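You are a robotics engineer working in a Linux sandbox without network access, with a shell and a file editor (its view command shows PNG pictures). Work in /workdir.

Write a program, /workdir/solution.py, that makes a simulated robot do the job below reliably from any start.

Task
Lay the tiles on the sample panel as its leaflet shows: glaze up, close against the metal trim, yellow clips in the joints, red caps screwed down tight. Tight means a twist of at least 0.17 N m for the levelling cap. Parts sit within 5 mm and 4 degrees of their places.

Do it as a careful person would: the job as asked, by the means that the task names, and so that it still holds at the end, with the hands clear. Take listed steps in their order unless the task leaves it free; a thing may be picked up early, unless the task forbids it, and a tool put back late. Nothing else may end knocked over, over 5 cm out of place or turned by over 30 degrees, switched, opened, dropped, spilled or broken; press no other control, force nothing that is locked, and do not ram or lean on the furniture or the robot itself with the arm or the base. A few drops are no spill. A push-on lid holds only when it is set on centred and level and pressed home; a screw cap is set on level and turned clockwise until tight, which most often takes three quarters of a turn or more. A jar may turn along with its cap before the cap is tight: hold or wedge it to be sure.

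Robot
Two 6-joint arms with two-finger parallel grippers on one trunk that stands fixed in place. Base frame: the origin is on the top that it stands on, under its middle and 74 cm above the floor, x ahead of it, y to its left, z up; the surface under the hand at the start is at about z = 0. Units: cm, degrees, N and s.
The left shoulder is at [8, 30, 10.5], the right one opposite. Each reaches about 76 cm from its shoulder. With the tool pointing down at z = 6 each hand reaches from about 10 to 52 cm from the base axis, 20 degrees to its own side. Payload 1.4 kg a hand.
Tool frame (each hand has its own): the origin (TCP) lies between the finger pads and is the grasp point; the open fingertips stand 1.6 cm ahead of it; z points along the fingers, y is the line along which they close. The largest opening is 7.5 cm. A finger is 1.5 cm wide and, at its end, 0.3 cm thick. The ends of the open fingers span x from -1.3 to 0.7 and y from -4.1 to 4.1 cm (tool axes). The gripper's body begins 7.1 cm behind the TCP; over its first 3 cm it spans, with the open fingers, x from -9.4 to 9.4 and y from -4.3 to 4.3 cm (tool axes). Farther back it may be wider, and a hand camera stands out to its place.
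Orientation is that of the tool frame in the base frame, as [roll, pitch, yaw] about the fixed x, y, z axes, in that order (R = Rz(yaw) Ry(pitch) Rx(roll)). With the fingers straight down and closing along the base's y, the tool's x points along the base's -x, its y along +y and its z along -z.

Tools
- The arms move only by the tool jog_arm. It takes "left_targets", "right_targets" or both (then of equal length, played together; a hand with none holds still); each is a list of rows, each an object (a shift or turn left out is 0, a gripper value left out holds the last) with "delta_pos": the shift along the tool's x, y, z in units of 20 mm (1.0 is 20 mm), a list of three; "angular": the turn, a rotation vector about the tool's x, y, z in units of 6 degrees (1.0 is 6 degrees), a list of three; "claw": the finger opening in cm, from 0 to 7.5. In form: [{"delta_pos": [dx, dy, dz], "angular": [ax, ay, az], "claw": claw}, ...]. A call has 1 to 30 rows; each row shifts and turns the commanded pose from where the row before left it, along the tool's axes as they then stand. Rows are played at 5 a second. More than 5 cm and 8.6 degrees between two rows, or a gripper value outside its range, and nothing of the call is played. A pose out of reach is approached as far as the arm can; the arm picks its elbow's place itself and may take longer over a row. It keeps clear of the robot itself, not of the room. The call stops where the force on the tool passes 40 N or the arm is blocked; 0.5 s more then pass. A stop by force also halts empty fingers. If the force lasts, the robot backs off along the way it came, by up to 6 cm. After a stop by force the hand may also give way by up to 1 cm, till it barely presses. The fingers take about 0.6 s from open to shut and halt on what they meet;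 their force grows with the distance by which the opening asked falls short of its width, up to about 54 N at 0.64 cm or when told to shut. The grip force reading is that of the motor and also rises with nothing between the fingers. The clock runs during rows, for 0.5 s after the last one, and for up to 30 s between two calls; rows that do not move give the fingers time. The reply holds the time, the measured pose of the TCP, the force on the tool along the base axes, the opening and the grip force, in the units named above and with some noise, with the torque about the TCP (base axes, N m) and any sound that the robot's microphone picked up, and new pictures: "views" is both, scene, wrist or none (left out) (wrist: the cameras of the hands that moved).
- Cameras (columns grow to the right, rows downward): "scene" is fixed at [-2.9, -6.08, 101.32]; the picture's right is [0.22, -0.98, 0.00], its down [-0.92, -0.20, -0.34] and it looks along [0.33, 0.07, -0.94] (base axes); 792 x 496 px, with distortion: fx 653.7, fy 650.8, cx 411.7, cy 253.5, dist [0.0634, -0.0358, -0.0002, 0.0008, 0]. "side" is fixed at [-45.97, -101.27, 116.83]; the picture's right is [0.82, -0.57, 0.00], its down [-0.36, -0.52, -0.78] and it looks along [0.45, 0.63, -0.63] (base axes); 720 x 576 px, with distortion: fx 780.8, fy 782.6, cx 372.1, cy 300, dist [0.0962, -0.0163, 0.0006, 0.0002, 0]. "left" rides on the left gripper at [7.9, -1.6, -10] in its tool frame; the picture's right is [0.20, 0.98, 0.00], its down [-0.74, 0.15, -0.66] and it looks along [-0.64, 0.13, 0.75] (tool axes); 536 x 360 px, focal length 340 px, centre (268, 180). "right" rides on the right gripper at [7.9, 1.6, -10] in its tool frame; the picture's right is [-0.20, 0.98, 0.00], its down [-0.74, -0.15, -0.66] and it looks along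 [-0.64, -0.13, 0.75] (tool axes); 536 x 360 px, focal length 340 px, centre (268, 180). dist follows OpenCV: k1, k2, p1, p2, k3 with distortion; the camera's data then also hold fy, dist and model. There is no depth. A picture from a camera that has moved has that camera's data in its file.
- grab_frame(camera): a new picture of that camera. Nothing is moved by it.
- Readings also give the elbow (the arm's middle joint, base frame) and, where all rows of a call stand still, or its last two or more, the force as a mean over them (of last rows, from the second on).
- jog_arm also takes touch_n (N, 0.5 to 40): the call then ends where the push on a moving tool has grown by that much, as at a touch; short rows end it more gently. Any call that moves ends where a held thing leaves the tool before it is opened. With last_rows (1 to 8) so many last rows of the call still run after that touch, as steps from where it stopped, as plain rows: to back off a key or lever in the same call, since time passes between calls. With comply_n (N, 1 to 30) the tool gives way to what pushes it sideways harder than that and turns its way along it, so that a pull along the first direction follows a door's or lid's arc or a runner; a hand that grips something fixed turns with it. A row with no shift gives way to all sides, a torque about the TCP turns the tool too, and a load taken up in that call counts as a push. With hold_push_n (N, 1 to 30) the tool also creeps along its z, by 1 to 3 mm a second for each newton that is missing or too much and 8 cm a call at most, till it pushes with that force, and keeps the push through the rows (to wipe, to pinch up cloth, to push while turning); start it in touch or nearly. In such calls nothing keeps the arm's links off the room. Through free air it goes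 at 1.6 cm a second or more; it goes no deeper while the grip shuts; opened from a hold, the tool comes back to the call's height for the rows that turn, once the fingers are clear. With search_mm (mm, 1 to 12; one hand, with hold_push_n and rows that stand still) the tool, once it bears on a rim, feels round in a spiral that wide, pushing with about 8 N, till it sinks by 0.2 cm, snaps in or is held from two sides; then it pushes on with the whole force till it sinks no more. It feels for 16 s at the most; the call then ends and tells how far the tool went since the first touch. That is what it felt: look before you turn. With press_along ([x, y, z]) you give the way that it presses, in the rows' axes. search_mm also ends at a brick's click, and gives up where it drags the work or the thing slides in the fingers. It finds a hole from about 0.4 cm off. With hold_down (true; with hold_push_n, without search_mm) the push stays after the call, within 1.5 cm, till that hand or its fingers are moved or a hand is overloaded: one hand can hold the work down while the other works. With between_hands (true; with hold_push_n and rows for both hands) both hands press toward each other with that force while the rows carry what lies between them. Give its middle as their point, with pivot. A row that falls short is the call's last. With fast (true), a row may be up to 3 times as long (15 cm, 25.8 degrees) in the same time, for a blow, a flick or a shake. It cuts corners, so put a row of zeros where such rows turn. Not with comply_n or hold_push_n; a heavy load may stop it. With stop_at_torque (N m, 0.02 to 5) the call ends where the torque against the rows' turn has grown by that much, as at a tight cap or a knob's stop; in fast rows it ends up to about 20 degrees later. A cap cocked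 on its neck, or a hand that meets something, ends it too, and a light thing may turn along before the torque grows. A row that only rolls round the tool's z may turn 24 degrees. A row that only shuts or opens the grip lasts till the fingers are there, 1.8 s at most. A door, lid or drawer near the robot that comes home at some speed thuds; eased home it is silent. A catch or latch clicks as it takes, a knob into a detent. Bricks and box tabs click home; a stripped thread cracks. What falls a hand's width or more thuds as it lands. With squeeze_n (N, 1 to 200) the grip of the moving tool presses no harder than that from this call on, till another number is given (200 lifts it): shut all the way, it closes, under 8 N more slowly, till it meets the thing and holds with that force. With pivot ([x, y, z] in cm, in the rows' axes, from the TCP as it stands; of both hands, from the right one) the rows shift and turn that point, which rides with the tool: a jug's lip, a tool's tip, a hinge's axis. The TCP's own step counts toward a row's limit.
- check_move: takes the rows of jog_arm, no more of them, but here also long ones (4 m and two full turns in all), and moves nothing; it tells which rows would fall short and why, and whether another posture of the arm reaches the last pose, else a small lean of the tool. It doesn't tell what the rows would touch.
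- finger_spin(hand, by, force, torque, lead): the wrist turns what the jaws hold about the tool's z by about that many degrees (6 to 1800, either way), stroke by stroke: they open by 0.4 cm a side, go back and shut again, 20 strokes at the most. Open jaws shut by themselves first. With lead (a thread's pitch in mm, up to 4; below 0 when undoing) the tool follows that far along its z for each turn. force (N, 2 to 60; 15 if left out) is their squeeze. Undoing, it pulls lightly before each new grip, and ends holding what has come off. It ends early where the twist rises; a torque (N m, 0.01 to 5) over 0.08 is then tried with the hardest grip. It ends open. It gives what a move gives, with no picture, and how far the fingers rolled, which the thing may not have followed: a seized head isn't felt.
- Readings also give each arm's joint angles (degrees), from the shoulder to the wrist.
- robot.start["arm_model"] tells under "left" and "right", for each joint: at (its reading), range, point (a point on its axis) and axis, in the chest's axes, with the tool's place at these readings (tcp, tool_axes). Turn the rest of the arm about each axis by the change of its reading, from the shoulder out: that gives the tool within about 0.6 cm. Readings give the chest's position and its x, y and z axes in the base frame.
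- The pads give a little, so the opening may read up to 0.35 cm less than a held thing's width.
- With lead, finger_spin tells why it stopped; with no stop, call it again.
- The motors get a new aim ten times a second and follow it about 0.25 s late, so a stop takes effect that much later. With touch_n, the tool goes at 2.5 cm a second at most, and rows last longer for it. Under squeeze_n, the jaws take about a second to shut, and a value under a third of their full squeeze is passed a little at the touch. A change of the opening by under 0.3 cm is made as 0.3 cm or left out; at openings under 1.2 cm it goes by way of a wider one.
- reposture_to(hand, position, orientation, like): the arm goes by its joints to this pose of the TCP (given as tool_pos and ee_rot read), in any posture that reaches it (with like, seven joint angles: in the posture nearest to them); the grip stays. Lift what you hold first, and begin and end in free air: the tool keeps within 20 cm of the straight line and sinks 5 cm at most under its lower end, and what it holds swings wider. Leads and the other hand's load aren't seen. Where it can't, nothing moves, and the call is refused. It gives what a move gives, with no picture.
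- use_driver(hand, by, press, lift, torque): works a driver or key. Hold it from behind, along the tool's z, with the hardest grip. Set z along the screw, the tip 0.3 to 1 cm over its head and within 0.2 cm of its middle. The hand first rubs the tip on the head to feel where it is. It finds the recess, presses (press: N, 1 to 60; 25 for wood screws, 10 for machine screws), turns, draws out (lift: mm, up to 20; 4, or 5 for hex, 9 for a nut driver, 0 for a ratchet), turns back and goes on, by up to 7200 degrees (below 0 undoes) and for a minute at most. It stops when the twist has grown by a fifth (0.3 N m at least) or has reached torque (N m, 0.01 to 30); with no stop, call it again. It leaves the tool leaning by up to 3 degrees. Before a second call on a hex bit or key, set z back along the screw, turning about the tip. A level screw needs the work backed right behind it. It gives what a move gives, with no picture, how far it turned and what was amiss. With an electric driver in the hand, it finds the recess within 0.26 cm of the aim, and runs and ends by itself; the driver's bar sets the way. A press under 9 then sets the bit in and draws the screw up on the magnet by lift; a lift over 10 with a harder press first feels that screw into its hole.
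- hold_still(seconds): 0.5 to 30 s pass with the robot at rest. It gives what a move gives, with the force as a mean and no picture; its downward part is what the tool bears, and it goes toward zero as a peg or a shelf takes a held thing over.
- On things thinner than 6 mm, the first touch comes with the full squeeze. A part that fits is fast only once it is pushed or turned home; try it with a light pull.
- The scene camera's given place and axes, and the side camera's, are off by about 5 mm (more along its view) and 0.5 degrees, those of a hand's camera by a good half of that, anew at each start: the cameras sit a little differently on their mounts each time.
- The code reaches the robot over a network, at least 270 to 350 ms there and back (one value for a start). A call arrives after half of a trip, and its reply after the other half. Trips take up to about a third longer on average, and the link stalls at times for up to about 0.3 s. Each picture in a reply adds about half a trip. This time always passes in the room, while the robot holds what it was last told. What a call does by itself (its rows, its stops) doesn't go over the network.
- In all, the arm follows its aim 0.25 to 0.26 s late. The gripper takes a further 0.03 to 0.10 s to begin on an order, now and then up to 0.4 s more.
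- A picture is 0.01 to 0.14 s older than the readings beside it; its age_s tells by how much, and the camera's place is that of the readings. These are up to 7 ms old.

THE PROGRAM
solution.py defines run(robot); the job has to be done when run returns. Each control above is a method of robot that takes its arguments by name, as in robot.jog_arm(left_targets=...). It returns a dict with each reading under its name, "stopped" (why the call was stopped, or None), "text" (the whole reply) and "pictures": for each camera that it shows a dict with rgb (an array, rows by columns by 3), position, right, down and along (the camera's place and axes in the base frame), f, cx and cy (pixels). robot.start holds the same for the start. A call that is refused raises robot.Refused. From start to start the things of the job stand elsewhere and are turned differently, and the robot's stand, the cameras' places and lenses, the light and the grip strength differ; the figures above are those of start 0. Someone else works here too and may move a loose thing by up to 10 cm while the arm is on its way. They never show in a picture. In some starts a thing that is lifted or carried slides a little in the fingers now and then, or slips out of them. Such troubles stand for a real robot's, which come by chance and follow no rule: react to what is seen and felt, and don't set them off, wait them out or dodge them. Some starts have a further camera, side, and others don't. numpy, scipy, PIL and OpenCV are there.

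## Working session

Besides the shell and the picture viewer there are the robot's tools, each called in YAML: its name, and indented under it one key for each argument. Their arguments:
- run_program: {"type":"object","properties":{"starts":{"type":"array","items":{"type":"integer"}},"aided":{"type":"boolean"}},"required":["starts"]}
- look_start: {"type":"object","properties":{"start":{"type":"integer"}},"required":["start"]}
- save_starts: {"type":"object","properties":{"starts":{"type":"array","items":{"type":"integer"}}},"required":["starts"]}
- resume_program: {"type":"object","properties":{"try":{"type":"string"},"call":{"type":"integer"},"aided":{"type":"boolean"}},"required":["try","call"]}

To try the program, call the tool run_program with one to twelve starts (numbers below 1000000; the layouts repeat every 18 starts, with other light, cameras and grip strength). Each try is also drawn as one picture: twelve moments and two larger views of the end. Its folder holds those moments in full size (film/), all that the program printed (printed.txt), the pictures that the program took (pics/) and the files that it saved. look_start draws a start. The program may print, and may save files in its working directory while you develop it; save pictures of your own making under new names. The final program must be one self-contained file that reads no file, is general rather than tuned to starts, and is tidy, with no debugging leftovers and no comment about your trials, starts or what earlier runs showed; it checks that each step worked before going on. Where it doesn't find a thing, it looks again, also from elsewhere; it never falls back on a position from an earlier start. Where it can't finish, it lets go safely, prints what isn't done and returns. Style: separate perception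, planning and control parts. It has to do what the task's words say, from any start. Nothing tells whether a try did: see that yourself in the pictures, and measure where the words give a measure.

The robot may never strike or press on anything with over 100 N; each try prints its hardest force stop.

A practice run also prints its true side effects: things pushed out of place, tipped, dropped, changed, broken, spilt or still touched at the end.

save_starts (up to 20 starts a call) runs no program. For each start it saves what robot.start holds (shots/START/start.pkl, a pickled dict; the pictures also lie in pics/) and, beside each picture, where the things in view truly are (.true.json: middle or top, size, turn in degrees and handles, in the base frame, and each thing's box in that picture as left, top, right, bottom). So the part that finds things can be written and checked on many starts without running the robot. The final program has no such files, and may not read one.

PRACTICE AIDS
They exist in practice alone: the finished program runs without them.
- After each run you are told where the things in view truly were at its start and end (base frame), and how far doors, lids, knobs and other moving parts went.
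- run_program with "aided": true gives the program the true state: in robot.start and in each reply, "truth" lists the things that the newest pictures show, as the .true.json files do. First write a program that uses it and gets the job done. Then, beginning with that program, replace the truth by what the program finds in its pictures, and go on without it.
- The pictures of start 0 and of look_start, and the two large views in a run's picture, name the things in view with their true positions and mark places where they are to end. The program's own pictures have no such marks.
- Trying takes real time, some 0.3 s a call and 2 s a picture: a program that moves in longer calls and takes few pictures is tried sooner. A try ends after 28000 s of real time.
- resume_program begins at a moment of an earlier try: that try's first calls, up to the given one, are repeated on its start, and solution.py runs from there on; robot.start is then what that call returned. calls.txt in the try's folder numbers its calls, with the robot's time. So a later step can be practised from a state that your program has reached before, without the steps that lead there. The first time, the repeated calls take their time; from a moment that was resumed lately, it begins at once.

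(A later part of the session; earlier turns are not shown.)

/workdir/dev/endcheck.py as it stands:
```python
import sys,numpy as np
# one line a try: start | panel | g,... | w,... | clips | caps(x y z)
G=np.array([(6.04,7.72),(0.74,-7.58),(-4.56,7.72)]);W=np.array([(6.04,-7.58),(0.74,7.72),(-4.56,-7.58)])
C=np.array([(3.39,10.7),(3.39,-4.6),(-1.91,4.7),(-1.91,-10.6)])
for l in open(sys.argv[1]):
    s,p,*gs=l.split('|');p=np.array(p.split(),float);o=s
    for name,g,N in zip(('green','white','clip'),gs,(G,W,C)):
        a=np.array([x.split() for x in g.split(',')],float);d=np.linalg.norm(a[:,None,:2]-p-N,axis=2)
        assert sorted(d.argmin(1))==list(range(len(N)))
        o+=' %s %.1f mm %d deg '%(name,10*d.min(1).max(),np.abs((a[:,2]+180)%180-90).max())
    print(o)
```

run_program:
  starts: [1025,1026,1027,1028,1029,1030,52201,73417,318754,460093,777781,905122]

```text
start 1025: the program ran to its end; ended at 1390 s after 632 calls; force stops 0; side effects: none; picture: runs/042_start1025/film.png
truly, at the start (base frame, cm): tile sample panel middle [38.5, 9.5, 2.7], turned -90.0 degrees; green brick tile middle [46.0, 37.0, 2.2], turned -90.0 degrees; white brick tile middle [46.0, -18.0, 2.2], turned -90.0 degrees; white brick tile middle [37.8, -18.0, 2.2], turned -90.0 degrees; green brick tile middle [37.8, 37.0, 2.2], turned -90.0 degrees; green brick tile middle [29.6, 37.0, 2.2], turned -90.0 degrees; white brick tile middle [29.6, -18.0, 2.2], turned -90.0 degrees; levelling clip middle [23.0, 33.5, 2.9], turned -90.0 degrees; levelling clip middle [15.7, 15.0, 2.0], turned 161.0 degrees; levelling clip middle [25.3, 21.8, 2.9], turned 28.0 degrees; levelling clip middle [22.9, 12.0, 2.9], turned -179.0 degrees; levelling cap middle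 [15.7, 6.5, 1.5], turned 111.0 degrees; levelling cap middle [23.0, -1.5, 2.4], turned -90.0 degrees; levelling cap middle [23.0, -8.5, 2.4], turned -90.0 degrees; levelling cap middle [20.5, -17.0, 2.4], turned -162.0 degrees; tile sample kit board middle [34.5, 9.5, 0.9], turned -90.0 degrees
truly, at the end (base frame, cm): tile sample panel middle [38.7, 9.5, 2.7], turned -90.0 degrees; green brick tile middle [44.7, 17.2, 3.9], turned -90.0 degrees; white brick tile middle [44.6, 2.0, 3.9], turned -89.0 degrees; white brick tile middle [34.1, 1.9, 3.9], turned -90.0 degrees; green brick tile middle [34.2, 17.2, 3.9], turned -90.0 degrees; green brick tile middle [39.4, 2.1, 3.9], turned -88.0 degrees; white brick tile middle [39.5, 17.2, 3.9], turned -89.0 degrees; levelling clip middle [36.9, 14.2, 5.1], turned 87.0 degrees; levelling clip middle [36.9, -1.1, 5.1], turned -93.0 degrees; levelling clip middle [42.0, 4.9, 5.1], turned -91.0 degrees; levelling clip middle [42.1, 20.2, 5.1], turned 88.0 degrees; levelling cap middle [36.9, 14.2, 5.8], turned 123.0 degrees; levelling cap middle [42.1, 20.2, 5.8], turned -32.0 degrees; levelling cap middle [36.9, -1.1, 5.8], turned -36.0 degrees; levelling cap middle [42.0, 4.9, 5.8], turned -144.0 degrees; wax tin middle [23.0, 73.5, 1.0], turned -90.0 degrees
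All tiles, clips and caps are in place.

start 1026: the program ran to its end; ended at 1409 s after 623 calls; force stops 0; side effects: none; picture: runs/042_start1026/film.png
truly, at the start (base frame, cm): tile sample panel middle [38.5, 9.5, 2.7], turned -90.0 degrees; green brick tile middle [46.0, 37.0, 2.2], turned -90.0 degrees; white brick tile middle [46.0, -18.0, 2.2], turned -90.0 degrees; white brick tile middle [37.8, -18.0, 2.2], turned -90.0 degrees; green brick tile middle [37.8, 37.0, 2.2], turned -90.0 degrees; green brick tile middle [29.6, 37.0, 2.2], turned -90.0 degrees; white brick tile middle [29.6, -18.0, 2.2], turned -90.0 degrees; levelling clip middle [19.6, 35.0, 2.9], turned 61.0 degrees; levelling clip middle [23.0, 27.5, 2.9], turned -90.0 degrees; levelling clip middle [24.2, 22.5, 2.9], turned -28.0 degrees; levelling clip middle [17.9, 17.9, 2.5], turned 113.0 degrees; levelling cap middle [18.3, 5.3, 2.1], turned -112.0 degrees; levelling cap middle [18.7, -2.3, 2.2], turned -138.0 degrees; levelling cap middle [23.0, -8.5, 2.4], turned -90.0 degrees; levelling cap middle [11.9, -15.2, 1.5], turned 164.0 degrees; tile sample kit board middle [34.5, 9.5, 0.9], turned -90.0 degrees
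truly, at the end (base frame, cm): tile sample panel middle [38.7, 9.5, 2.7], turned -90.0 degrees; green brick tile middle [44.7, 17.2, 3.9], turned -90.0 degrees; white brick tile middle [44.6, 2.2, 3.9], turned -89.0 degrees; white brick tile middle [34.2, 2.0, 3.9], turned -89.0 degrees; green brick tile middle [34.1, 17.1, 3.9], turned -90.0 degrees; green brick tile middle [39.4, 2.1, 3.9], turned -88.0 degrees; white brick tile middle [39.4, 17.2, 3.9], turned -89.0 degrees; levelling clip middle [42.0, 4.9, 5.1], turned -91.0 degrees; levelling clip middle [36.8, 14.2, 5.1], turned -93.0 degrees; levelling clip middle [36.9, -1.1, 5.1], turned -93.0 degrees; levelling clip middle [42.1, 20.2, 5.1], turned 88.0 degrees; levelling cap middle [36.8, 14.2, 5.8], turned -86.0 degrees; levelling cap middle [42.1, 20.2, 5.8], turned -141.0 degrees; levelling cap middle [36.9, -1.1, 5.8], turned -94.0 degrees; levelling cap middle [42.0, 4.9, 5.8], turned -171.0 degrees; wax tin middle [23.0, 73.5, 1.0], turned -90.0 degrees
Setback: the cap is not where it was.
All tiles, clips and caps are in place.

start 1027: the program ran to its end; ended at 1379 s after 615 calls; force stops 0; side effects: none; picture: runs/042_start1027/film.png
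truly, at the start (base frame, cm): tile sample panel middle [38.5, 9.5, 2.7], turned -90.0 degrees; green brick tile middle [46.0, 37.0, 2.2], turned -90.0 degrees; white brick tile middle [46.0, -18.0, 2.2], turned -90.0 degrees; white brick tile middle [37.8, -18.0, 2.2], turned -90.0 degrees; green brick tile middle [37.8, 37.0, 2.2], turned -90.0 degrees; green brick tile middle [29.6, 37.0, 2.2], turned -90.0 degrees; white brick tile middle [29.6, -18.0, 2.2], turned -90.0 degrees; levelling clip middle [22.6, 39.0, 2.9], turned 128.0 degrees; levelling clip middle [21.8, 31.0, 2.9], turned 168.0 degrees; levelling clip middle [15.2, 14.6, 2.0], turned 4.0 degrees; levelling clip middle [21.6, 14.3, 2.9], turned -166.0 degrees; levelling cap middle [21.6, 7.6, 2.4], turned 87.0 degrees; levelling cap middle [18.8, -2.7, 2.2], turned -149.0 degrees; levelling cap middle [23.3, -9.4, 2.4], turned 8.0 degrees; levelling cap middle [7.8, -9.5, 1.5], turned -79.0 degrees; tile sample kit board middle [34.5, 9.5, 0.9], turned -90.0 degrees
truly, at the end (base frame, cm): tile sample panel middle [38.7, 9.5, 2.7], turned -90.0 degrees; green brick tile middle [44.7, 17.2, 3.9], turned -90.0 degrees; white brick tile middle [44.6, 2.1, 3.9], turned -89.0 degrees; white brick tile middle [34.0, 2.1, 3.9], turned -89.0 degrees; green brick tile middle [34.0, 17.2, 3.9], turned -90.0 degrees; green brick tile middle [39.4, 2.1, 3.9], turned -88.0 degrees; white brick tile middle [39.5, 17.2, 3.9], turned -89.0 degrees; levelling clip middle [36.9, -1.1, 5.1], turned 87.0 degrees; levelling clip middle [36.9, 14.2, 5.1], turned 87.0 degrees; levelling clip middle [41.9, 4.9, 5.1], turned -91.0 degrees; levelling clip middle [42.1, 20.2, 5.1], turned 88.0 degrees; levelling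 cap middle [42.1, 20.2, 5.8], turned 106.0 degrees; levelling cap middle [36.9, 14.2, 5.8], turned -125.0 degrees; levelling cap middle [41.9, 4.9, 5.8], turned 8.0 degrees; levelling cap middle [36.9, -1.1, 5.8], turned -169.0 degrees; brown mailer right inner wall middle [10.3, 80.9, 0.2], turned to 0.0 degrees (shut 90.0, open 0.0)
truly, parts that move: brown mailer right inner wall turns from 90 (shut) to 0 (open) degrees: 0 at the start, 0 to 0 on the way, 0 at the end
Setback: the cap is not where it was.
Setback: a cap lies where no hand can take it.
Setback: a cap lies where no hand can take it.
All tiles, clips and caps are in place.

start 1028: the program ran to its end; ended at 1462 s after 689 calls; force stops 0; side effects: none; picture: runs/042_start1028/film.png
truly, at the start (base frame, cm): tile sample panel middle [38.5, 9.5, 2.7], turned -90.0 degrees; green brick tile middle [46.0, 37.0, 2.2], turned -90.0 degrees; white brick tile middle [46.0, -18.0, 2.2], turned -90.0 degrees; white brick tile middle [37.8, -18.0, 2.2], turned -90.0 degrees; green brick tile middle [37.8, 37.0, 2.2], turned -90.0 degrees; green brick tile middle [29.6, 37.0, 2.2], turned -90.0 degrees; white brick tile middle [29.6, -18.0, 2.2], turned -90.0 degrees; levelling clip middle [17.4, 32.1, 2.4], turned -74.0 degrees; levelling clip middle [17.1, 26.1, 2.4], turned -42.0 degrees; levelling clip middle [23.0, 21.5, 2.9], turned -90.0 degrees; levelling clip middle [15.3, 15.8, 0.9], turned 166.0 degrees; levelling cap middle [18.7, 4.6, 2.2], turned -8.0 degrees; levelling cap middle [9.1, -0.6, 1.5], turned -15.0 degrees; levelling cap middle [20.0, -13.5, 2.4], turned -135.0 degrees; levelling cap middle [23.1, -22.3, 2.4], turned 25.0 degrees; tile sample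 kit board middle [34.5, 9.5, 0.9], turned -90.0 degrees
truly, at the end (base frame, cm): tile sample panel middle [38.7, 9.5, 2.7], turned -90.0 degrees; green brick tile middle [44.7, 17.2, 3.9], turned -90.0 degrees; white brick tile middle [44.6, 2.1, 3.9], turned -89.0 degrees; white brick tile middle [34.1, 1.9, 3.9], turned -90.0 degrees; green brick tile middle [34.0, 17.2, 3.9], turned -90.0 degrees; green brick tile middle [39.3, 2.1, 3.9], turned -88.0 degrees; white brick tile middle [39.4, 17.2, 3.9], turned -89.0 degrees; levelling clip middle [42.1, 20.2, 5.1], turned -93.0 degrees; levelling clip middle [36.8, 14.2, 5.1], turned -93.0 degrees; levelling clip middle [41.9, 4.9, 5.1], turned -91.0 degrees; levelling clip middle [36.8, -1.1, 5.1], turned 90.0 degrees; levelling cap middle [42.1, 20.2, 5.8], turned -52.0 degrees; levelling cap middle [36.8, 14.2, 5.8], turned 32.0 degrees; levelling cap middle [41.9, 4.9, 5.8], turned -136.0 degrees; levelling cap middle [36.8, -1.1, 5.8], turned -19.0 degrees; wax tin middle [23.0, 73.5, 1.0], turned -90.0 degrees
Setback: the clip of row 1, left does not come to its place.
All tiles, clips and caps are in place.

start 1029: the program ran to its end; ended at 1344 s after 632 calls; force stops 0; side effects: none; picture: runs/042_start1029/film.png
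truly, at the start (base frame, cm): tile sample panel middle [38.5, 9.5, 2.7], turned -90.0 degrees; green brick tile middle [46.0, 37.0, 2.2], turned -90.0 degrees; white brick tile middle [46.0, -18.0, 2.2], turned -90.0 degrees; white brick tile middle [37.8, -18.0, 2.2], turned -90.0 degrees; green brick tile middle [37.8, 37.0, 2.2], turned -90.0 degrees; green brick tile middle [29.6, 37.0, 2.2], turned -90.0 degrees; white brick tile middle [29.6, -18.0, 2.2], turned -90.0 degrees; levelling clip middle [17.3, 38.7, 2.0], turned 64.0 degrees; levelling clip middle [23.1, 33.3, 2.9], turned 113.0 degrees; levelling clip middle [12.4, 12.6, 2.0], turned -143.0 degrees; levelling clip middle [24.4, 19.6, 2.9], turned -164.0 degrees; levelling cap middle [21.4, 5.8, 2.4], turned 149.0 degrees; levelling cap middle [23.0, -1.5, 2.4], turned -90.0 degrees; levelling cap middle [20.7, -7.8, 2.4], turned 35.0 degrees; levelling cap middle [9.7, -6.2, 1.5], turned 56.0 degrees; tile sample kit board middle [34.5, 9.5, 0.9], turned -90.0 degrees
truly, at the end (base frame, cm): tile sample panel middle [38.6, 9.5, 2.7], turned -90.0 degrees; green brick tile middle [44.7, 17.2, 3.9], turned -90.0 degrees; white brick tile middle [44.6, 2.1, 3.9], turned -89.0 degrees; white brick tile middle [34.1, 1.7, 3.9], turned -89.0 degrees; green brick tile middle [34.0, 17.2, 3.9], turned -90.0 degrees; green brick tile middle [39.3, 2.0, 3.9], turned -88.0 degrees; white brick tile middle [39.4, 17.2, 3.9], turned -89.0 degrees; levelling clip middle [36.8, 14.2, 5.1], turned -93.0 degrees; levelling clip middle [42.0, 20.2, 5.1], turned 88.0 degrees; levelling clip middle [36.8, -1.2, 5.1], turned -90.0 degrees; levelling clip middle [41.9, 4.8, 5.1], turned 89.0 degrees; levelling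 cap middle [36.8, 14.2, 5.8], turned 168.0 degrees; levelling cap middle [42.0, 20.2, 5.8], turned -74.0 degrees; levelling cap middle [36.8, -1.2, 5.8], turned -7.0 degrees; levelling cap middle [41.9, 4.8, 5.8], turned 72.0 degrees; wax tin middle [23.0, 73.5, 1.0], turned -90.0 degrees
All tiles, clips and caps are in place.

start 1030: the program ran to its end; ended at 1369 s after 638 calls; force stops 0; side effects: none; picture: runs/042_start1030/film.png
truly, at the start (base frame, cm): tile sample panel middle [38.5, 9.5, 2.7], turned -90.0 degrees; green brick tile middle [46.0, 37.0, 2.2], turned -90.0 degrees; white brick tile middle [46.0, -18.0, 2.2], turned -90.0 degrees; white brick tile middle [37.8, -18.0, 2.2], turned -90.0 degrees; green brick tile middle [37.8, 37.0, 2.2], turned -90.0 degrees; green brick tile middle [29.6, 37.0, 2.2], turned -90.0 degrees; white brick tile middle [29.6, -18.0, 2.2], turned -90.0 degrees; levelling clip middle [22.0, 37.3, 2.9], turned -85.0 degrees; levelling clip middle [18.1, 24.9, 2.6], turned -119.0 degrees; levelling clip middle [13.2, 16.4, 2.0], turned 173.0 degrees; levelling clip middle [23.0, 15.5, 2.9], turned -90.0 degrees; levelling cap middle [18.7, 3.9, 2.2], turned 112.0 degrees; levelling cap middle [8.3, 6.2, 1.5], turned 72.0 degrees; levelling cap middle [15.1, -4.9, 1.5], turned -100.0 degrees; levelling cap middle [7.6, -9.3, 1.5], turned -78.0 degrees; tile sample kit board middle [34.5, 9.5, 0.9], turned -90.0 degrees
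truly, at the end (base frame, cm): tile sample panel middle [38.7, 9.5, 2.7], turned -90.0 degrees; green brick tile middle [44.7, 17.2, 3.9], turned -90.0 degrees; white brick tile middle [44.5, 2.1, 3.9], turned -89.0 degrees; white brick tile middle [34.0, 2.0, 3.9], turned -90.0 degrees; green brick tile middle [34.0, 17.2, 3.9], turned -90.0 degrees; green brick tile middle [39.3, 2.1, 3.9], turned -88.0 degrees; white brick tile middle [39.4, 17.2, 3.9], turned -89.0 degrees; levelling clip middle [41.9, 5.0, 5.1], turned 89.0 degrees; levelling clip middle [36.8, 14.2, 5.1], turned -93.0 degrees; levelling clip middle [36.7, -1.2, 5.1], turned 88.0 degrees; levelling clip middle [42.1, 20.2, 5.1], turned -92.0 degrees; levelling cap middle [42.1, 20.2, 5.8], turned 92.0 degrees; levelling cap middle [36.8, 14.2, 5.8], turned 49.0 degrees; levelling cap middle [41.9, 5.0, 5.8], turned -85.0 degrees; levelling cap middle [36.7, -1.2, 5.8], turned -145.0 degrees; wax tin middle [23.0, 73.5, 1.0], turned -90.0 degrees
All tiles, clips and caps are in place.

start 52201: the program ran to its end; ended at 1354 s after 615 calls; force stops 0; side effects: none; picture: runs/042_start52201/film.png
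truly, at the start (base frame, cm): tile sample panel middle [38.5, 9.5, 2.7], turned -90.0 degrees; green brick tile middle [46.0, 37.0, 2.2], turned -90.0 degrees; white brick tile middle [46.0, -18.0, 2.2], turned -90.0 degrees; white brick tile middle [37.8, -18.0, 2.2], turned -90.0 degrees; green brick tile middle [37.8, 37.0, 2.2], turned -90.0 degrees; green brick tile middle [29.6, 37.0, 2.2], turned -90.0 degrees; white brick tile middle [29.6, -18.0, 2.2], turned -90.0 degrees; levelling clip middle [22.6, 39.0, 2.9], turned 128.0 degrees; levelling clip middle [21.8, 31.0, 2.9], turned 168.0 degrees; levelling clip middle [15.2, 14.6, 2.0], turned 4.0 degrees; levelling clip middle [21.6, 14.3, 2.9], turned -166.0 degrees; levelling cap middle [21.6, 7.6, 2.4], turned 87.0 degrees; levelling cap middle [18.8, -2.7, 2.2], turned -149.0 degrees; levelling cap middle [23.3, -9.4, 2.4], turned 8.0 degrees; levelling cap middle [7.8, -9.5, 1.5], turned -79.0 degrees; tile sample kit board middle [34.5, 9.5, 0.9], turned -90.0 degrees
truly, at the end (base frame, cm): tile sample panel middle [38.8, 9.4, 2.7], turned -90.0 degrees; green brick tile middle [44.8, 17.1, 3.9], turned -90.0 degrees; white brick tile middle [44.7, 2.1, 3.9], turned -89.0 degrees; white brick tile middle [34.3, 1.9, 3.9], turned -89.0 degrees; green brick tile middle [34.0, 17.1, 3.9], turned -89.0 degrees; green brick tile middle [39.5, 2.0, 3.9], turned -87.0 degrees; white brick tile middle [39.5, 17.1, 3.9], turned -89.0 degrees; levelling clip middle [37.0, -1.2, 5.1], turned 89.0 degrees; levelling clip middle [36.9, 14.1, 5.1], turned 88.0 degrees; levelling clip middle [42.1, 4.8, 5.1], turned -91.0 degrees; levelling clip middle [42.1, 20.1, 5.1], turned 88.0 degrees; levelling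 cap middle [42.1, 20.1, 5.8], turned 110.0 degrees; levelling cap middle [36.9, 14.1, 5.8], turned -161.0 degrees; levelling cap middle [42.1, 4.8, 5.8], turned 21.0 degrees; levelling cap middle [37.0, -1.2, 5.8], turned -141.0 degrees; wax tin middle [23.0, 73.5, 1.0], turned -90.0 degrees
All tiles, clips and caps are in place.

start 73417: the program ran to its end; ended at 1373 s after 647 calls; force stops 0; side effects: none; picture: runs/042_start73417/film.png
truly, at the start (base frame, cm): tile sample panel middle [38.5, 19.5, 2.7], turned -90.0 degrees; green brick tile middle [46.0, 47.0, 2.2], turned -90.0 degrees; white brick tile middle [46.0, -8.0, 2.2], turned -90.0 degrees; white brick tile middle [37.8, -8.0, 2.2], turned -90.0 degrees; green brick tile middle [37.8, 47.0, 2.2], turned -90.0 degrees; green brick tile middle [29.6, 47.0, 2.2], turned -90.0 degrees; white brick tile middle [29.6, -8.0, 2.2], turned -90.0 degrees; levelling clip middle [21.7, 47.8, 2.9], turned 6.0 degrees; levelling clip middle [23.0, 42.1, 2.9], turned 43.0 degrees; levelling clip middle [23.0, 36.0, 2.9], turned 176.0 degrees; levelling clip middle [25.3, 25.8, 2.9], turned -18.0 degrees; levelling cap middle [23.0, 17.6, 2.4], turned 151.0 degrees; levelling cap middle [20.0, 9.0, 2.4], turned 171.0 degrees; levelling cap middle [13.9, 4.9, 1.5], turned 118.0 degrees; levelling cap middle [8.0, -6.6, 1.5], turned 152.0 degrees; wax tin middle [23.0, 83.5, 1.0], turned -90.0 degrees
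truly, at the end (base frame, cm): tile sample panel middle [38.7, 19.5, 2.7], turned -90.0 degrees; green brick tile middle [44.7, 27.2, 3.9], turned -90.0 degrees; white brick tile middle [34.1, 12.1, 3.9], turned -89.0 degrees; white brick tile middle [39.4, 27.2, 3.9], turned -89.0 degrees; green brick tile middle [39.4, 12.1, 3.9], turned -88.0 degrees; green brick tile middle [34.2, 27.2, 3.9], turned -90.0 degrees; white brick tile middle [44.6, 12.0, 3.9], turned -89.0 degrees; levelling clip middle [36.9, 8.9, 5.1], turned -93.0 degrees; levelling clip middle [41.9, 14.9, 5.1], turned -91.0 degrees; levelling clip middle [36.9, 24.2, 5.1], turned 87.0 degrees; levelling clip middle [42.1, 30.2, 5.1], turned -92.0 degrees; levelling cap middle [42.1, 30.2, 5.8], turned -152.0 degrees; levelling cap middle [36.9, 24.2, 5.8], turned 175.0 degrees; levelling cap middle [41.9, 14.9, 5.8], turned 54.0 degrees; levelling cap middle [36.9, 8.9, 5.8], turned 26.0 degrees; wax tin middle [23.0, 83.5, 1.0], turned -90.0 degrees
Setback: the right hand feels nothing in its way.
All tiles, clips and caps are in place.

start 318754: the program ran to its end; ended at 1334 s after 629 calls; force stops 0; side effects: none; picture: runs/042_start318754/film.png
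truly, at the start (base frame, cm): tile sample panel middle [38.5, 4.5, 2.7], turned -90.0 degrees; green brick tile middle [46.0, 32.0, 2.2], turned -90.0 degrees; white brick tile middle [46.0, -23.0, 2.2], turned -90.0 degrees; white brick tile middle [37.8, -23.0, 2.2], turned -90.0 degrees; green brick tile middle [37.8, 32.0, 2.2], turned -90.0 degrees; green brick tile middle [29.6, 32.0, 2.2], turned -90.0 degrees; white brick tile middle [29.6, -23.0, 2.2], turned -90.0 degrees; levelling clip middle [22.4, 32.9, 2.9], turned 25.0 degrees; levelling clip middle [23.0, 22.5, 2.9], turned -90.0 degrees; levelling clip middle [24.6, 12.2, 2.9], turned 4.0 degrees; levelling clip middle [18.0, 8.4, 2.5], turned 103.0 degrees; levelling cap middle [24.7, 2.8, 2.4], turned -137.0 degrees; levelling cap middle [10.8, 2.0, 1.5], turned 105.0 degrees; levelling cap middle [23.9, -9.9, 2.4], turned -153.0 degrees; levelling cap middle [13.5, -9.5, 1.5], turned -127.0 degrees; tile sample kit board middle [34.5, 4.5, 0.9], turned -90.0 degrees
truly, at the end (base frame, cm): tile sample panel middle [38.7, 4.5, 2.7], turned -90.0 degrees; green brick tile middle [44.7, 12.2, 3.9], turned -90.0 degrees; white brick tile middle [44.6, -2.9, 3.9], turned -89.0 degrees; white brick tile middle [39.4, 12.2, 3.9], turned -89.0 degrees; green brick tile middle [34.0, 12.2, 3.9], turned -90.0 degrees; green brick tile middle [39.3, -2.9, 3.9], turned -88.0 degrees; white brick tile middle [33.9, -3.2, 3.9], turned -91.0 degrees; levelling clip middle [42.1, 15.2, 5.1], turned -92.0 degrees; levelling clip middle [36.8, 9.2, 5.1], turned -93.0 degrees; levelling clip middle [41.9, -0.1, 5.1], turned -91.0 degrees; levelling clip middle [36.7, -6.1, 5.1], turned 87.0 degrees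; levelling cap middle [36.8, 9.2, 5.8], turned 154.0 degrees; levelling cap middle [42.1, 15.2, 5.8], turned 67.0 degrees; levelling cap middle [36.7, -6.1, 5.8], turned 164.0 degrees; levelling cap middle [41.9, -0.1, 5.8], turned -111.0 degrees; wax tin middle [23.0, 68.5, 1.0], turned -90.0 degrees
All tiles, clips and caps are in place.

start 460093: the program ran to its end; ended at 1313 s after 599 calls; force stops 0; side effects: none; picture: runs/042_start460093/film.png
truly, at the start (base frame, cm): tile sample panel middle [38.5, 19.5, 2.7], turned -90.0 degrees; green brick tile middle [46.0, 47.0, 2.2], turned -90.0 degrees; white brick tile middle [46.0, -8.0, 2.2], turned -90.0 degrees; white brick tile middle [37.8, -8.0, 2.2], turned -90.0 degrees; green brick tile middle [37.8, 47.0, 2.2], turned -90.0 degrees; green brick tile middle [29.6, 47.0, 2.2], turned -90.0 degrees; white brick tile middle [29.6, -8.0, 2.2], turned -90.0 degrees; levelling clip middle [21.7, 47.8, 2.9], turned 6.0 degrees; levelling clip middle [23.0, 42.1, 2.9], turned 43.0 degrees; levelling clip middle [23.0, 36.0, 2.9], turned 176.0 degrees; levelling clip middle [25.3, 25.8, 2.9], turned -18.0 degrees; levelling cap middle [23.0, 17.6, 2.4], turned 151.0 degrees; levelling cap middle [20.0, 9.0, 2.4], turned 171.0 degrees; levelling cap middle [13.9, 4.9, 1.5], turned 118.0 degrees; levelling cap middle [8.0, -6.6, 1.5], turned 152.0 degrees; wax tin middle [23.0, 83.5, 1.0], turned -90.0 degrees
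truly, at the end (base frame, cm): tile sample panel middle [38.6, 19.5, 2.7], turned -90.0 degrees; green brick tile middle [44.7, 27.2, 3.9], turned -90.0 degrees; white brick tile middle [34.0, 12.1, 3.9], turned -89.0 degrees; white brick tile middle [39.4, 27.2, 3.9], turned -89.0 degrees; green brick tile middle [39.4, 12.1, 3.9], turned -88.0 degrees; green brick tile middle [34.1, 27.2, 3.9], turned -90.0 degrees; white brick tile middle [44.6, 12.2, 3.9], turned -89.0 degrees; levelling clip middle [36.8, 8.9, 5.1], turned -93.0 degrees; levelling clip middle [41.9, 14.9, 5.1], turned -91.0 degrees; levelling clip middle [36.8, 24.2, 5.1], turned 87.0 degrees; levelling clip middle [42.0, 30.2, 5.1], turned -92.0 degrees; levelling cap middle [36.8, 24.2, 5.8], turned 145.0 degrees; levelling cap middle [42.0, 30.2, 5.8], turned 164.0 degrees; levelling cap middle [41.9, 14.9, 5.8], turned 77.0 degrees; levelling cap middle [36.8, 8.9, 5.8], turned 23.0 degrees; wax tin middle [23.0, 83.5, 1.0], turned -90.0 degrees
All tiles, clips and caps are in place.

start 777781: the program ran to its end; ended at 1371 s after 629 calls; force stops 0; side effects: none; picture: runs/042_start777781/film.png
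truly, at the start (base frame, cm): tile sample panel middle [38.5, 9.5, 2.7], turned -90.0 degrees; green brick tile middle [46.0, 37.0, 2.2], turned -90.0 degrees; white brick tile middle [46.0, -18.0, 2.2], turned -90.0 degrees; white brick tile middle [37.8, -18.0, 2.2], turned -90.0 degrees; green brick tile middle [37.8, 37.0, 2.2], turned -90.0 degrees; green brick tile middle [29.6, 37.0, 2.2], turned -90.0 degrees; white brick tile middle [29.6, -18.0, 2.2], turned -90.0 degrees; levelling clip middle [22.6, 39.0, 2.9], turned 128.0 degrees; levelling clip middle [21.8, 31.0, 2.9], turned 168.0 degrees; levelling clip middle [15.2, 14.6, 2.0], turned 4.0 degrees; levelling clip middle [21.6, 14.3, 2.9], turned -166.0 degrees; levelling cap middle [21.6, 7.6, 2.4], turned 87.0 degrees; levelling cap middle [18.8, -2.7, 2.2], turned -149.0 degrees; levelling cap middle [23.3, -9.4, 2.4], turned 8.0 degrees; levelling cap middle [7.8, -9.5, 1.5], turned -79.0 degrees; tile sample kit board middle [34.5, 9.5, 0.9], turned -90.0 degrees
truly, at the end (base frame, cm): tile sample panel middle [38.7, 9.5, 2.7], turned -90.0 degrees; green brick tile middle [44.7, 17.2, 3.9], turned -90.0 degrees; white brick tile middle [44.7, 2.2, 3.9], turned -89.0 degrees; white brick tile middle [33.9, 2.0, 3.9], turned -92.0 degrees; green brick tile middle [34.1, 17.2, 3.9], turned -90.0 degrees; green brick tile middle [39.5, 2.1, 3.9], turned -88.0 degrees; white brick tile middle [39.4, 17.1, 3.9], turned -89.0 degrees; levelling clip middle [36.9, -1.2, 5.1], turned 87.0 degrees; levelling clip middle [36.8, 14.1, 5.1], turned 87.0 degrees; levelling clip middle [42.0, 4.9, 5.1], turned -92.0 degrees; levelling clip middle [42.1, 20.2, 5.1], turned 88.0 degrees; levelling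 cap middle [42.1, 20.2, 5.8], turned 108.0 degrees; levelling cap middle [36.8, 14.1, 5.8], turned -155.0 degrees; levelling cap middle [42.0, 4.9, 5.8], turned 15.0 degrees; levelling cap middle [36.9, -1.2, 5.8], turned -134.0 degrees; wax tin middle [23.0, 73.5, 1.0], turned -90.0 degrees
Setback: the right arm stopped: stopped in row 5 (right hand): the held thing left the tool; the commanded pose is now the measured one.
All tiles, clips and caps are in place.

start 905122: the program ran to its end; ended at 1423 s after 661 calls; force stops 0; side effects: none; picture: runs/042_start905122/film.png
truly, at the start (base frame, cm): tile sample panel middle [38.5, 4.5, 2.7], turned -90.0 degrees; green brick tile middle [46.0, 32.0, 2.2], turned -90.0 degrees; white brick tile middle [46.0, -23.0, 2.2], turned -90.0 degrees; white brick tile middle [37.8, -23.0, 2.2], turned -90.0 degrees; green brick tile middle [37.8, 32.0, 2.2], turned -90.0 degrees; green brick tile middle [29.6, 32.0, 2.2], turned -90.0 degrees; white brick tile middle [29.6, -23.0, 2.2], turned -90.0 degrees; levelling clip middle [22.4, 32.9, 2.9], turned 25.0 degrees; levelling clip middle [23.0, 22.5, 2.9], turned -90.0 degrees; levelling clip middle [24.6, 12.2, 2.9], turned 4.0 degrees; levelling clip middle [18.0, 8.4, 2.5], turned 103.0 degrees; levelling cap middle [24.7, 2.8, 2.4], turned -137.0 degrees; levelling cap middle [10.8, 2.0, 1.5], turned 105.0 degrees; levelling cap middle [23.9, -9.9, 2.4], turned -153.0 degrees; levelling cap middle [13.5, -9.5, 1.5], turned -127.0 degrees; tile sample kit board middle [34.5, 4.5, 0.9], turned -90.0 degrees
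truly, at the end (base frame, cm): tile sample panel middle [38.7, 4.5, 2.7], turned -90.0 degrees; green brick tile middle [44.7, 12.2, 3.9], turned -90.0 degrees; white brick tile middle [44.7, -3.1, 3.9], turned -90.0 degrees; white brick tile middle [39.5, 12.1, 3.9], turned -89.0 degrees; green brick tile middle [34.1, 12.2, 3.9], turned -90.0 degrees; green brick tile middle [39.5, -2.9, 3.9], turned -88.0 degrees; white brick tile middle [34.2, -3.0, 3.9], turned -90.0 degrees; levelling clip middle [36.9, 9.2, 5.1], turned -93.0 degrees; levelling clip middle [42.1, -0.2, 5.1], turned -92.0 degrees; levelling clip middle [42.1, 15.2, 5.1], turned -92.0 degrees; levelling clip middle [36.9, -6.1, 5.1], turned 86.0 degrees; levelling cap middle [42.1, 15.2, 5.8], turned 160.0 degrees; levelling cap middle [36.9, 9.2, 5.8], turned 57.0 degrees; levelling cap middle [36.9, -6.1, 5.8], turned 162.0 degrees; levelling cap middle [42.1, -0.2, 5.8], turned -125.0 degrees; wax tin middle [23.0, 68.5, 1.0], turned -90.0 degrees
All tiles, clips and caps are in place.
```

```bash
cd /workdir; cmp solution.py /tmp/solution_041.py && echo same; cat > /tmp/042.txt <<'EOF'
1025|38.7 9.5|44.7 17.2 -90,34.2 17.2 -90,39.4 2.1 -88|44.6 2.0 -89,34.1 1.9 -90,39.5 17.2 -89|36.9 14.2 87,36.9 -1.1 -93,42.0 4.9 -91,42.1 20.2 88
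1026|38.7 9.5|44.7 17.2 -90,34.1 17.1 -90,39.4 2.1 -88|44.6 2.2 -89,34.2 2.0 -89,39.4 17.2 -89|42.0 4.9 -91,36.8 14.2 -93,36.9 -1.1 -93,42.1 20.2 88
1027|38.7 9.5|44.7 17.2 -90,34.0 17.2 -90,39.4 2.1 -88|44.6 2.1 -89,34.0 2.1 -89,39.5 17.2 -89|36.9 -1.1 87,36.9 14.2 87,41.9 4.9 -91,42.1 20.2 88
1028|38.7 9.5|44.7 17.2 -90,34.0 17.2 -90,39.3 2.1 -88|44.6 2.1 -89,34.1 1.9 -90,39.4 17.2 -89|42.1 20.2 -93,36.8 14.2 -93,41.9 4.9 -91,36.8 -1.1 90
1029|38.6 9.5|44.7 17.2 -90,34.0 17.2 -90,39.3 2.0 -88|44.6 2.1 -89,34.1 1.7 -89,39.4 17.2 -89|36.8 14.2 -93,42.0 20.2 88,36.8 -1.2 -90,41.9 4.8 89
1030|38.7 9.5|44.7 17.2 -90,34.0 17.2 -90,39.3 2.1 -88|44.5 2.1 -89,34.0 2.0 -90,39.4 17.2 -89|41.9 5.0 89,36.8 14.2 -93,36.7 -1.2 88,42.1 20.2 -92
52201|38.8 9.4|44.8 17.1 -90,34.0 17.1 -89,39.5 2.0 -87|44.7 2.1 -89,34.3 1.9 -89,39.5 17.1 -89|37.0 -1.2 89,36.9 14.1 88,42.1 4.8 -91,42.1 20.1 88
73417|38.7 19.5|44.7 27.2 -90,39.4 12.1 -88,34.2 27.2 -90|34.1 12.1 -89,39.4 27.2 -89,44.6 12.0 -89|36.9 8.9 -93,41.9 14.9 -91,36.9 24.2 87,42.1 30.2 -92
318754|38.7 4.5|44.7 12.2 -90,34.0 12.2 -90,39.3 -2.9 -88|44.6 -2.9 -89,39.4 12.2 -89,33.9 -3.2 -91|42.1 15.2 -92,36.8 9.2 -93,41.9 -0.1 -91,36.7 -6.1 87
460093|38.6 19.5|44.7 27.2 -90,39.4 12.1 -88,34.1 27.2 -90|34.0 12.1 -89,39.4 27.2 -89,44.6 12.2 -89|36.8 8.9 -93,41.9 14.9 -91,36.8 24.2 87,42.0 30.2 -92
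777781|38.7 9.5|44.7 17.2 -90,34.1 17.2 -90,39.5 2.1 -88|44.7 2.2 -89,33.9 2.0 -92,39.4 17.1 -89|36.9 -1.2 87,36.8 14.1 87,42.0 4.9 -92,42.1 20.2 88
905122|38.7 4.5|44.7 12.2 -90,34.1 12.2 -90,39.5 -2.9 -88|44.7 -3.1 -90,39.5 12.1 -89,34.2 -3.0 -90|36.9 9.2 -93,42.1 -0.2 -92,42.1 15.2 -92,36.9 -6.1 86
EOF
python dev/endcheck.py /tmp/042.txt; ls runs/042_start1027/pics | wc -l; ls runs/042_start1027/pics | grep scene.png; cat runs/042_start1027/printed.txt
```

```text
same
1025 green 1.8 mm 2 deg  white 1.6 mm 1 deg  clip 1.1 mm 3 deg 
1026 green 1.8 mm 2 deg  white 3.1 mm 1 deg  clip 1.1 mm 3 deg 
1027 green 1.8 mm 2 deg  white 2.3 mm 1 deg  clip 1.9 mm 3 deg 
1028 green 2.3 mm 2 deg  white 2.3 mm 1 deg  clip 1.9 mm 3 deg 
1029 green 0.9 mm 2 deg  white 2.3 mm 1 deg  clip 1.5 mm 3 deg 
1030 green 2.3 mm 2 deg  white 3.0 mm 1 deg  clip 2.1 mm 3 deg 
52201 green 2.4 mm 3 deg  white 3.1 mm 1 deg  clip 1.1 mm 2 deg 
73417 green 1.8 mm 2 deg  white 1.8 mm 1 deg  clip 1.9 mm 3 deg 
318754 green 2.3 mm 2 deg  white 2.7 mm 1 deg  clip 1.9 mm 3 deg 
460093 green 1.9 mm 2 deg  white 2.8 mm 1 deg  clip 1.1 mm 3 deg 
777781 green 1.9 mm 2 deg  white 2.8 mm 2 deg  clip 1.5 mm 3 deg 
905122 green 1.9 mm 2 deg  white 1.3 mm 1 deg  clip 1.1 mm 4 deg 
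214
000_scene.png
004_scene.png
525_scene.png
593_scene.png
600_scene.png
Setback: the cap is not where it was.
Setback: a cap lies where no hand can take it.
Setback: a cap lies where no hand can take it.
All tiles, clips and caps are in place.
```

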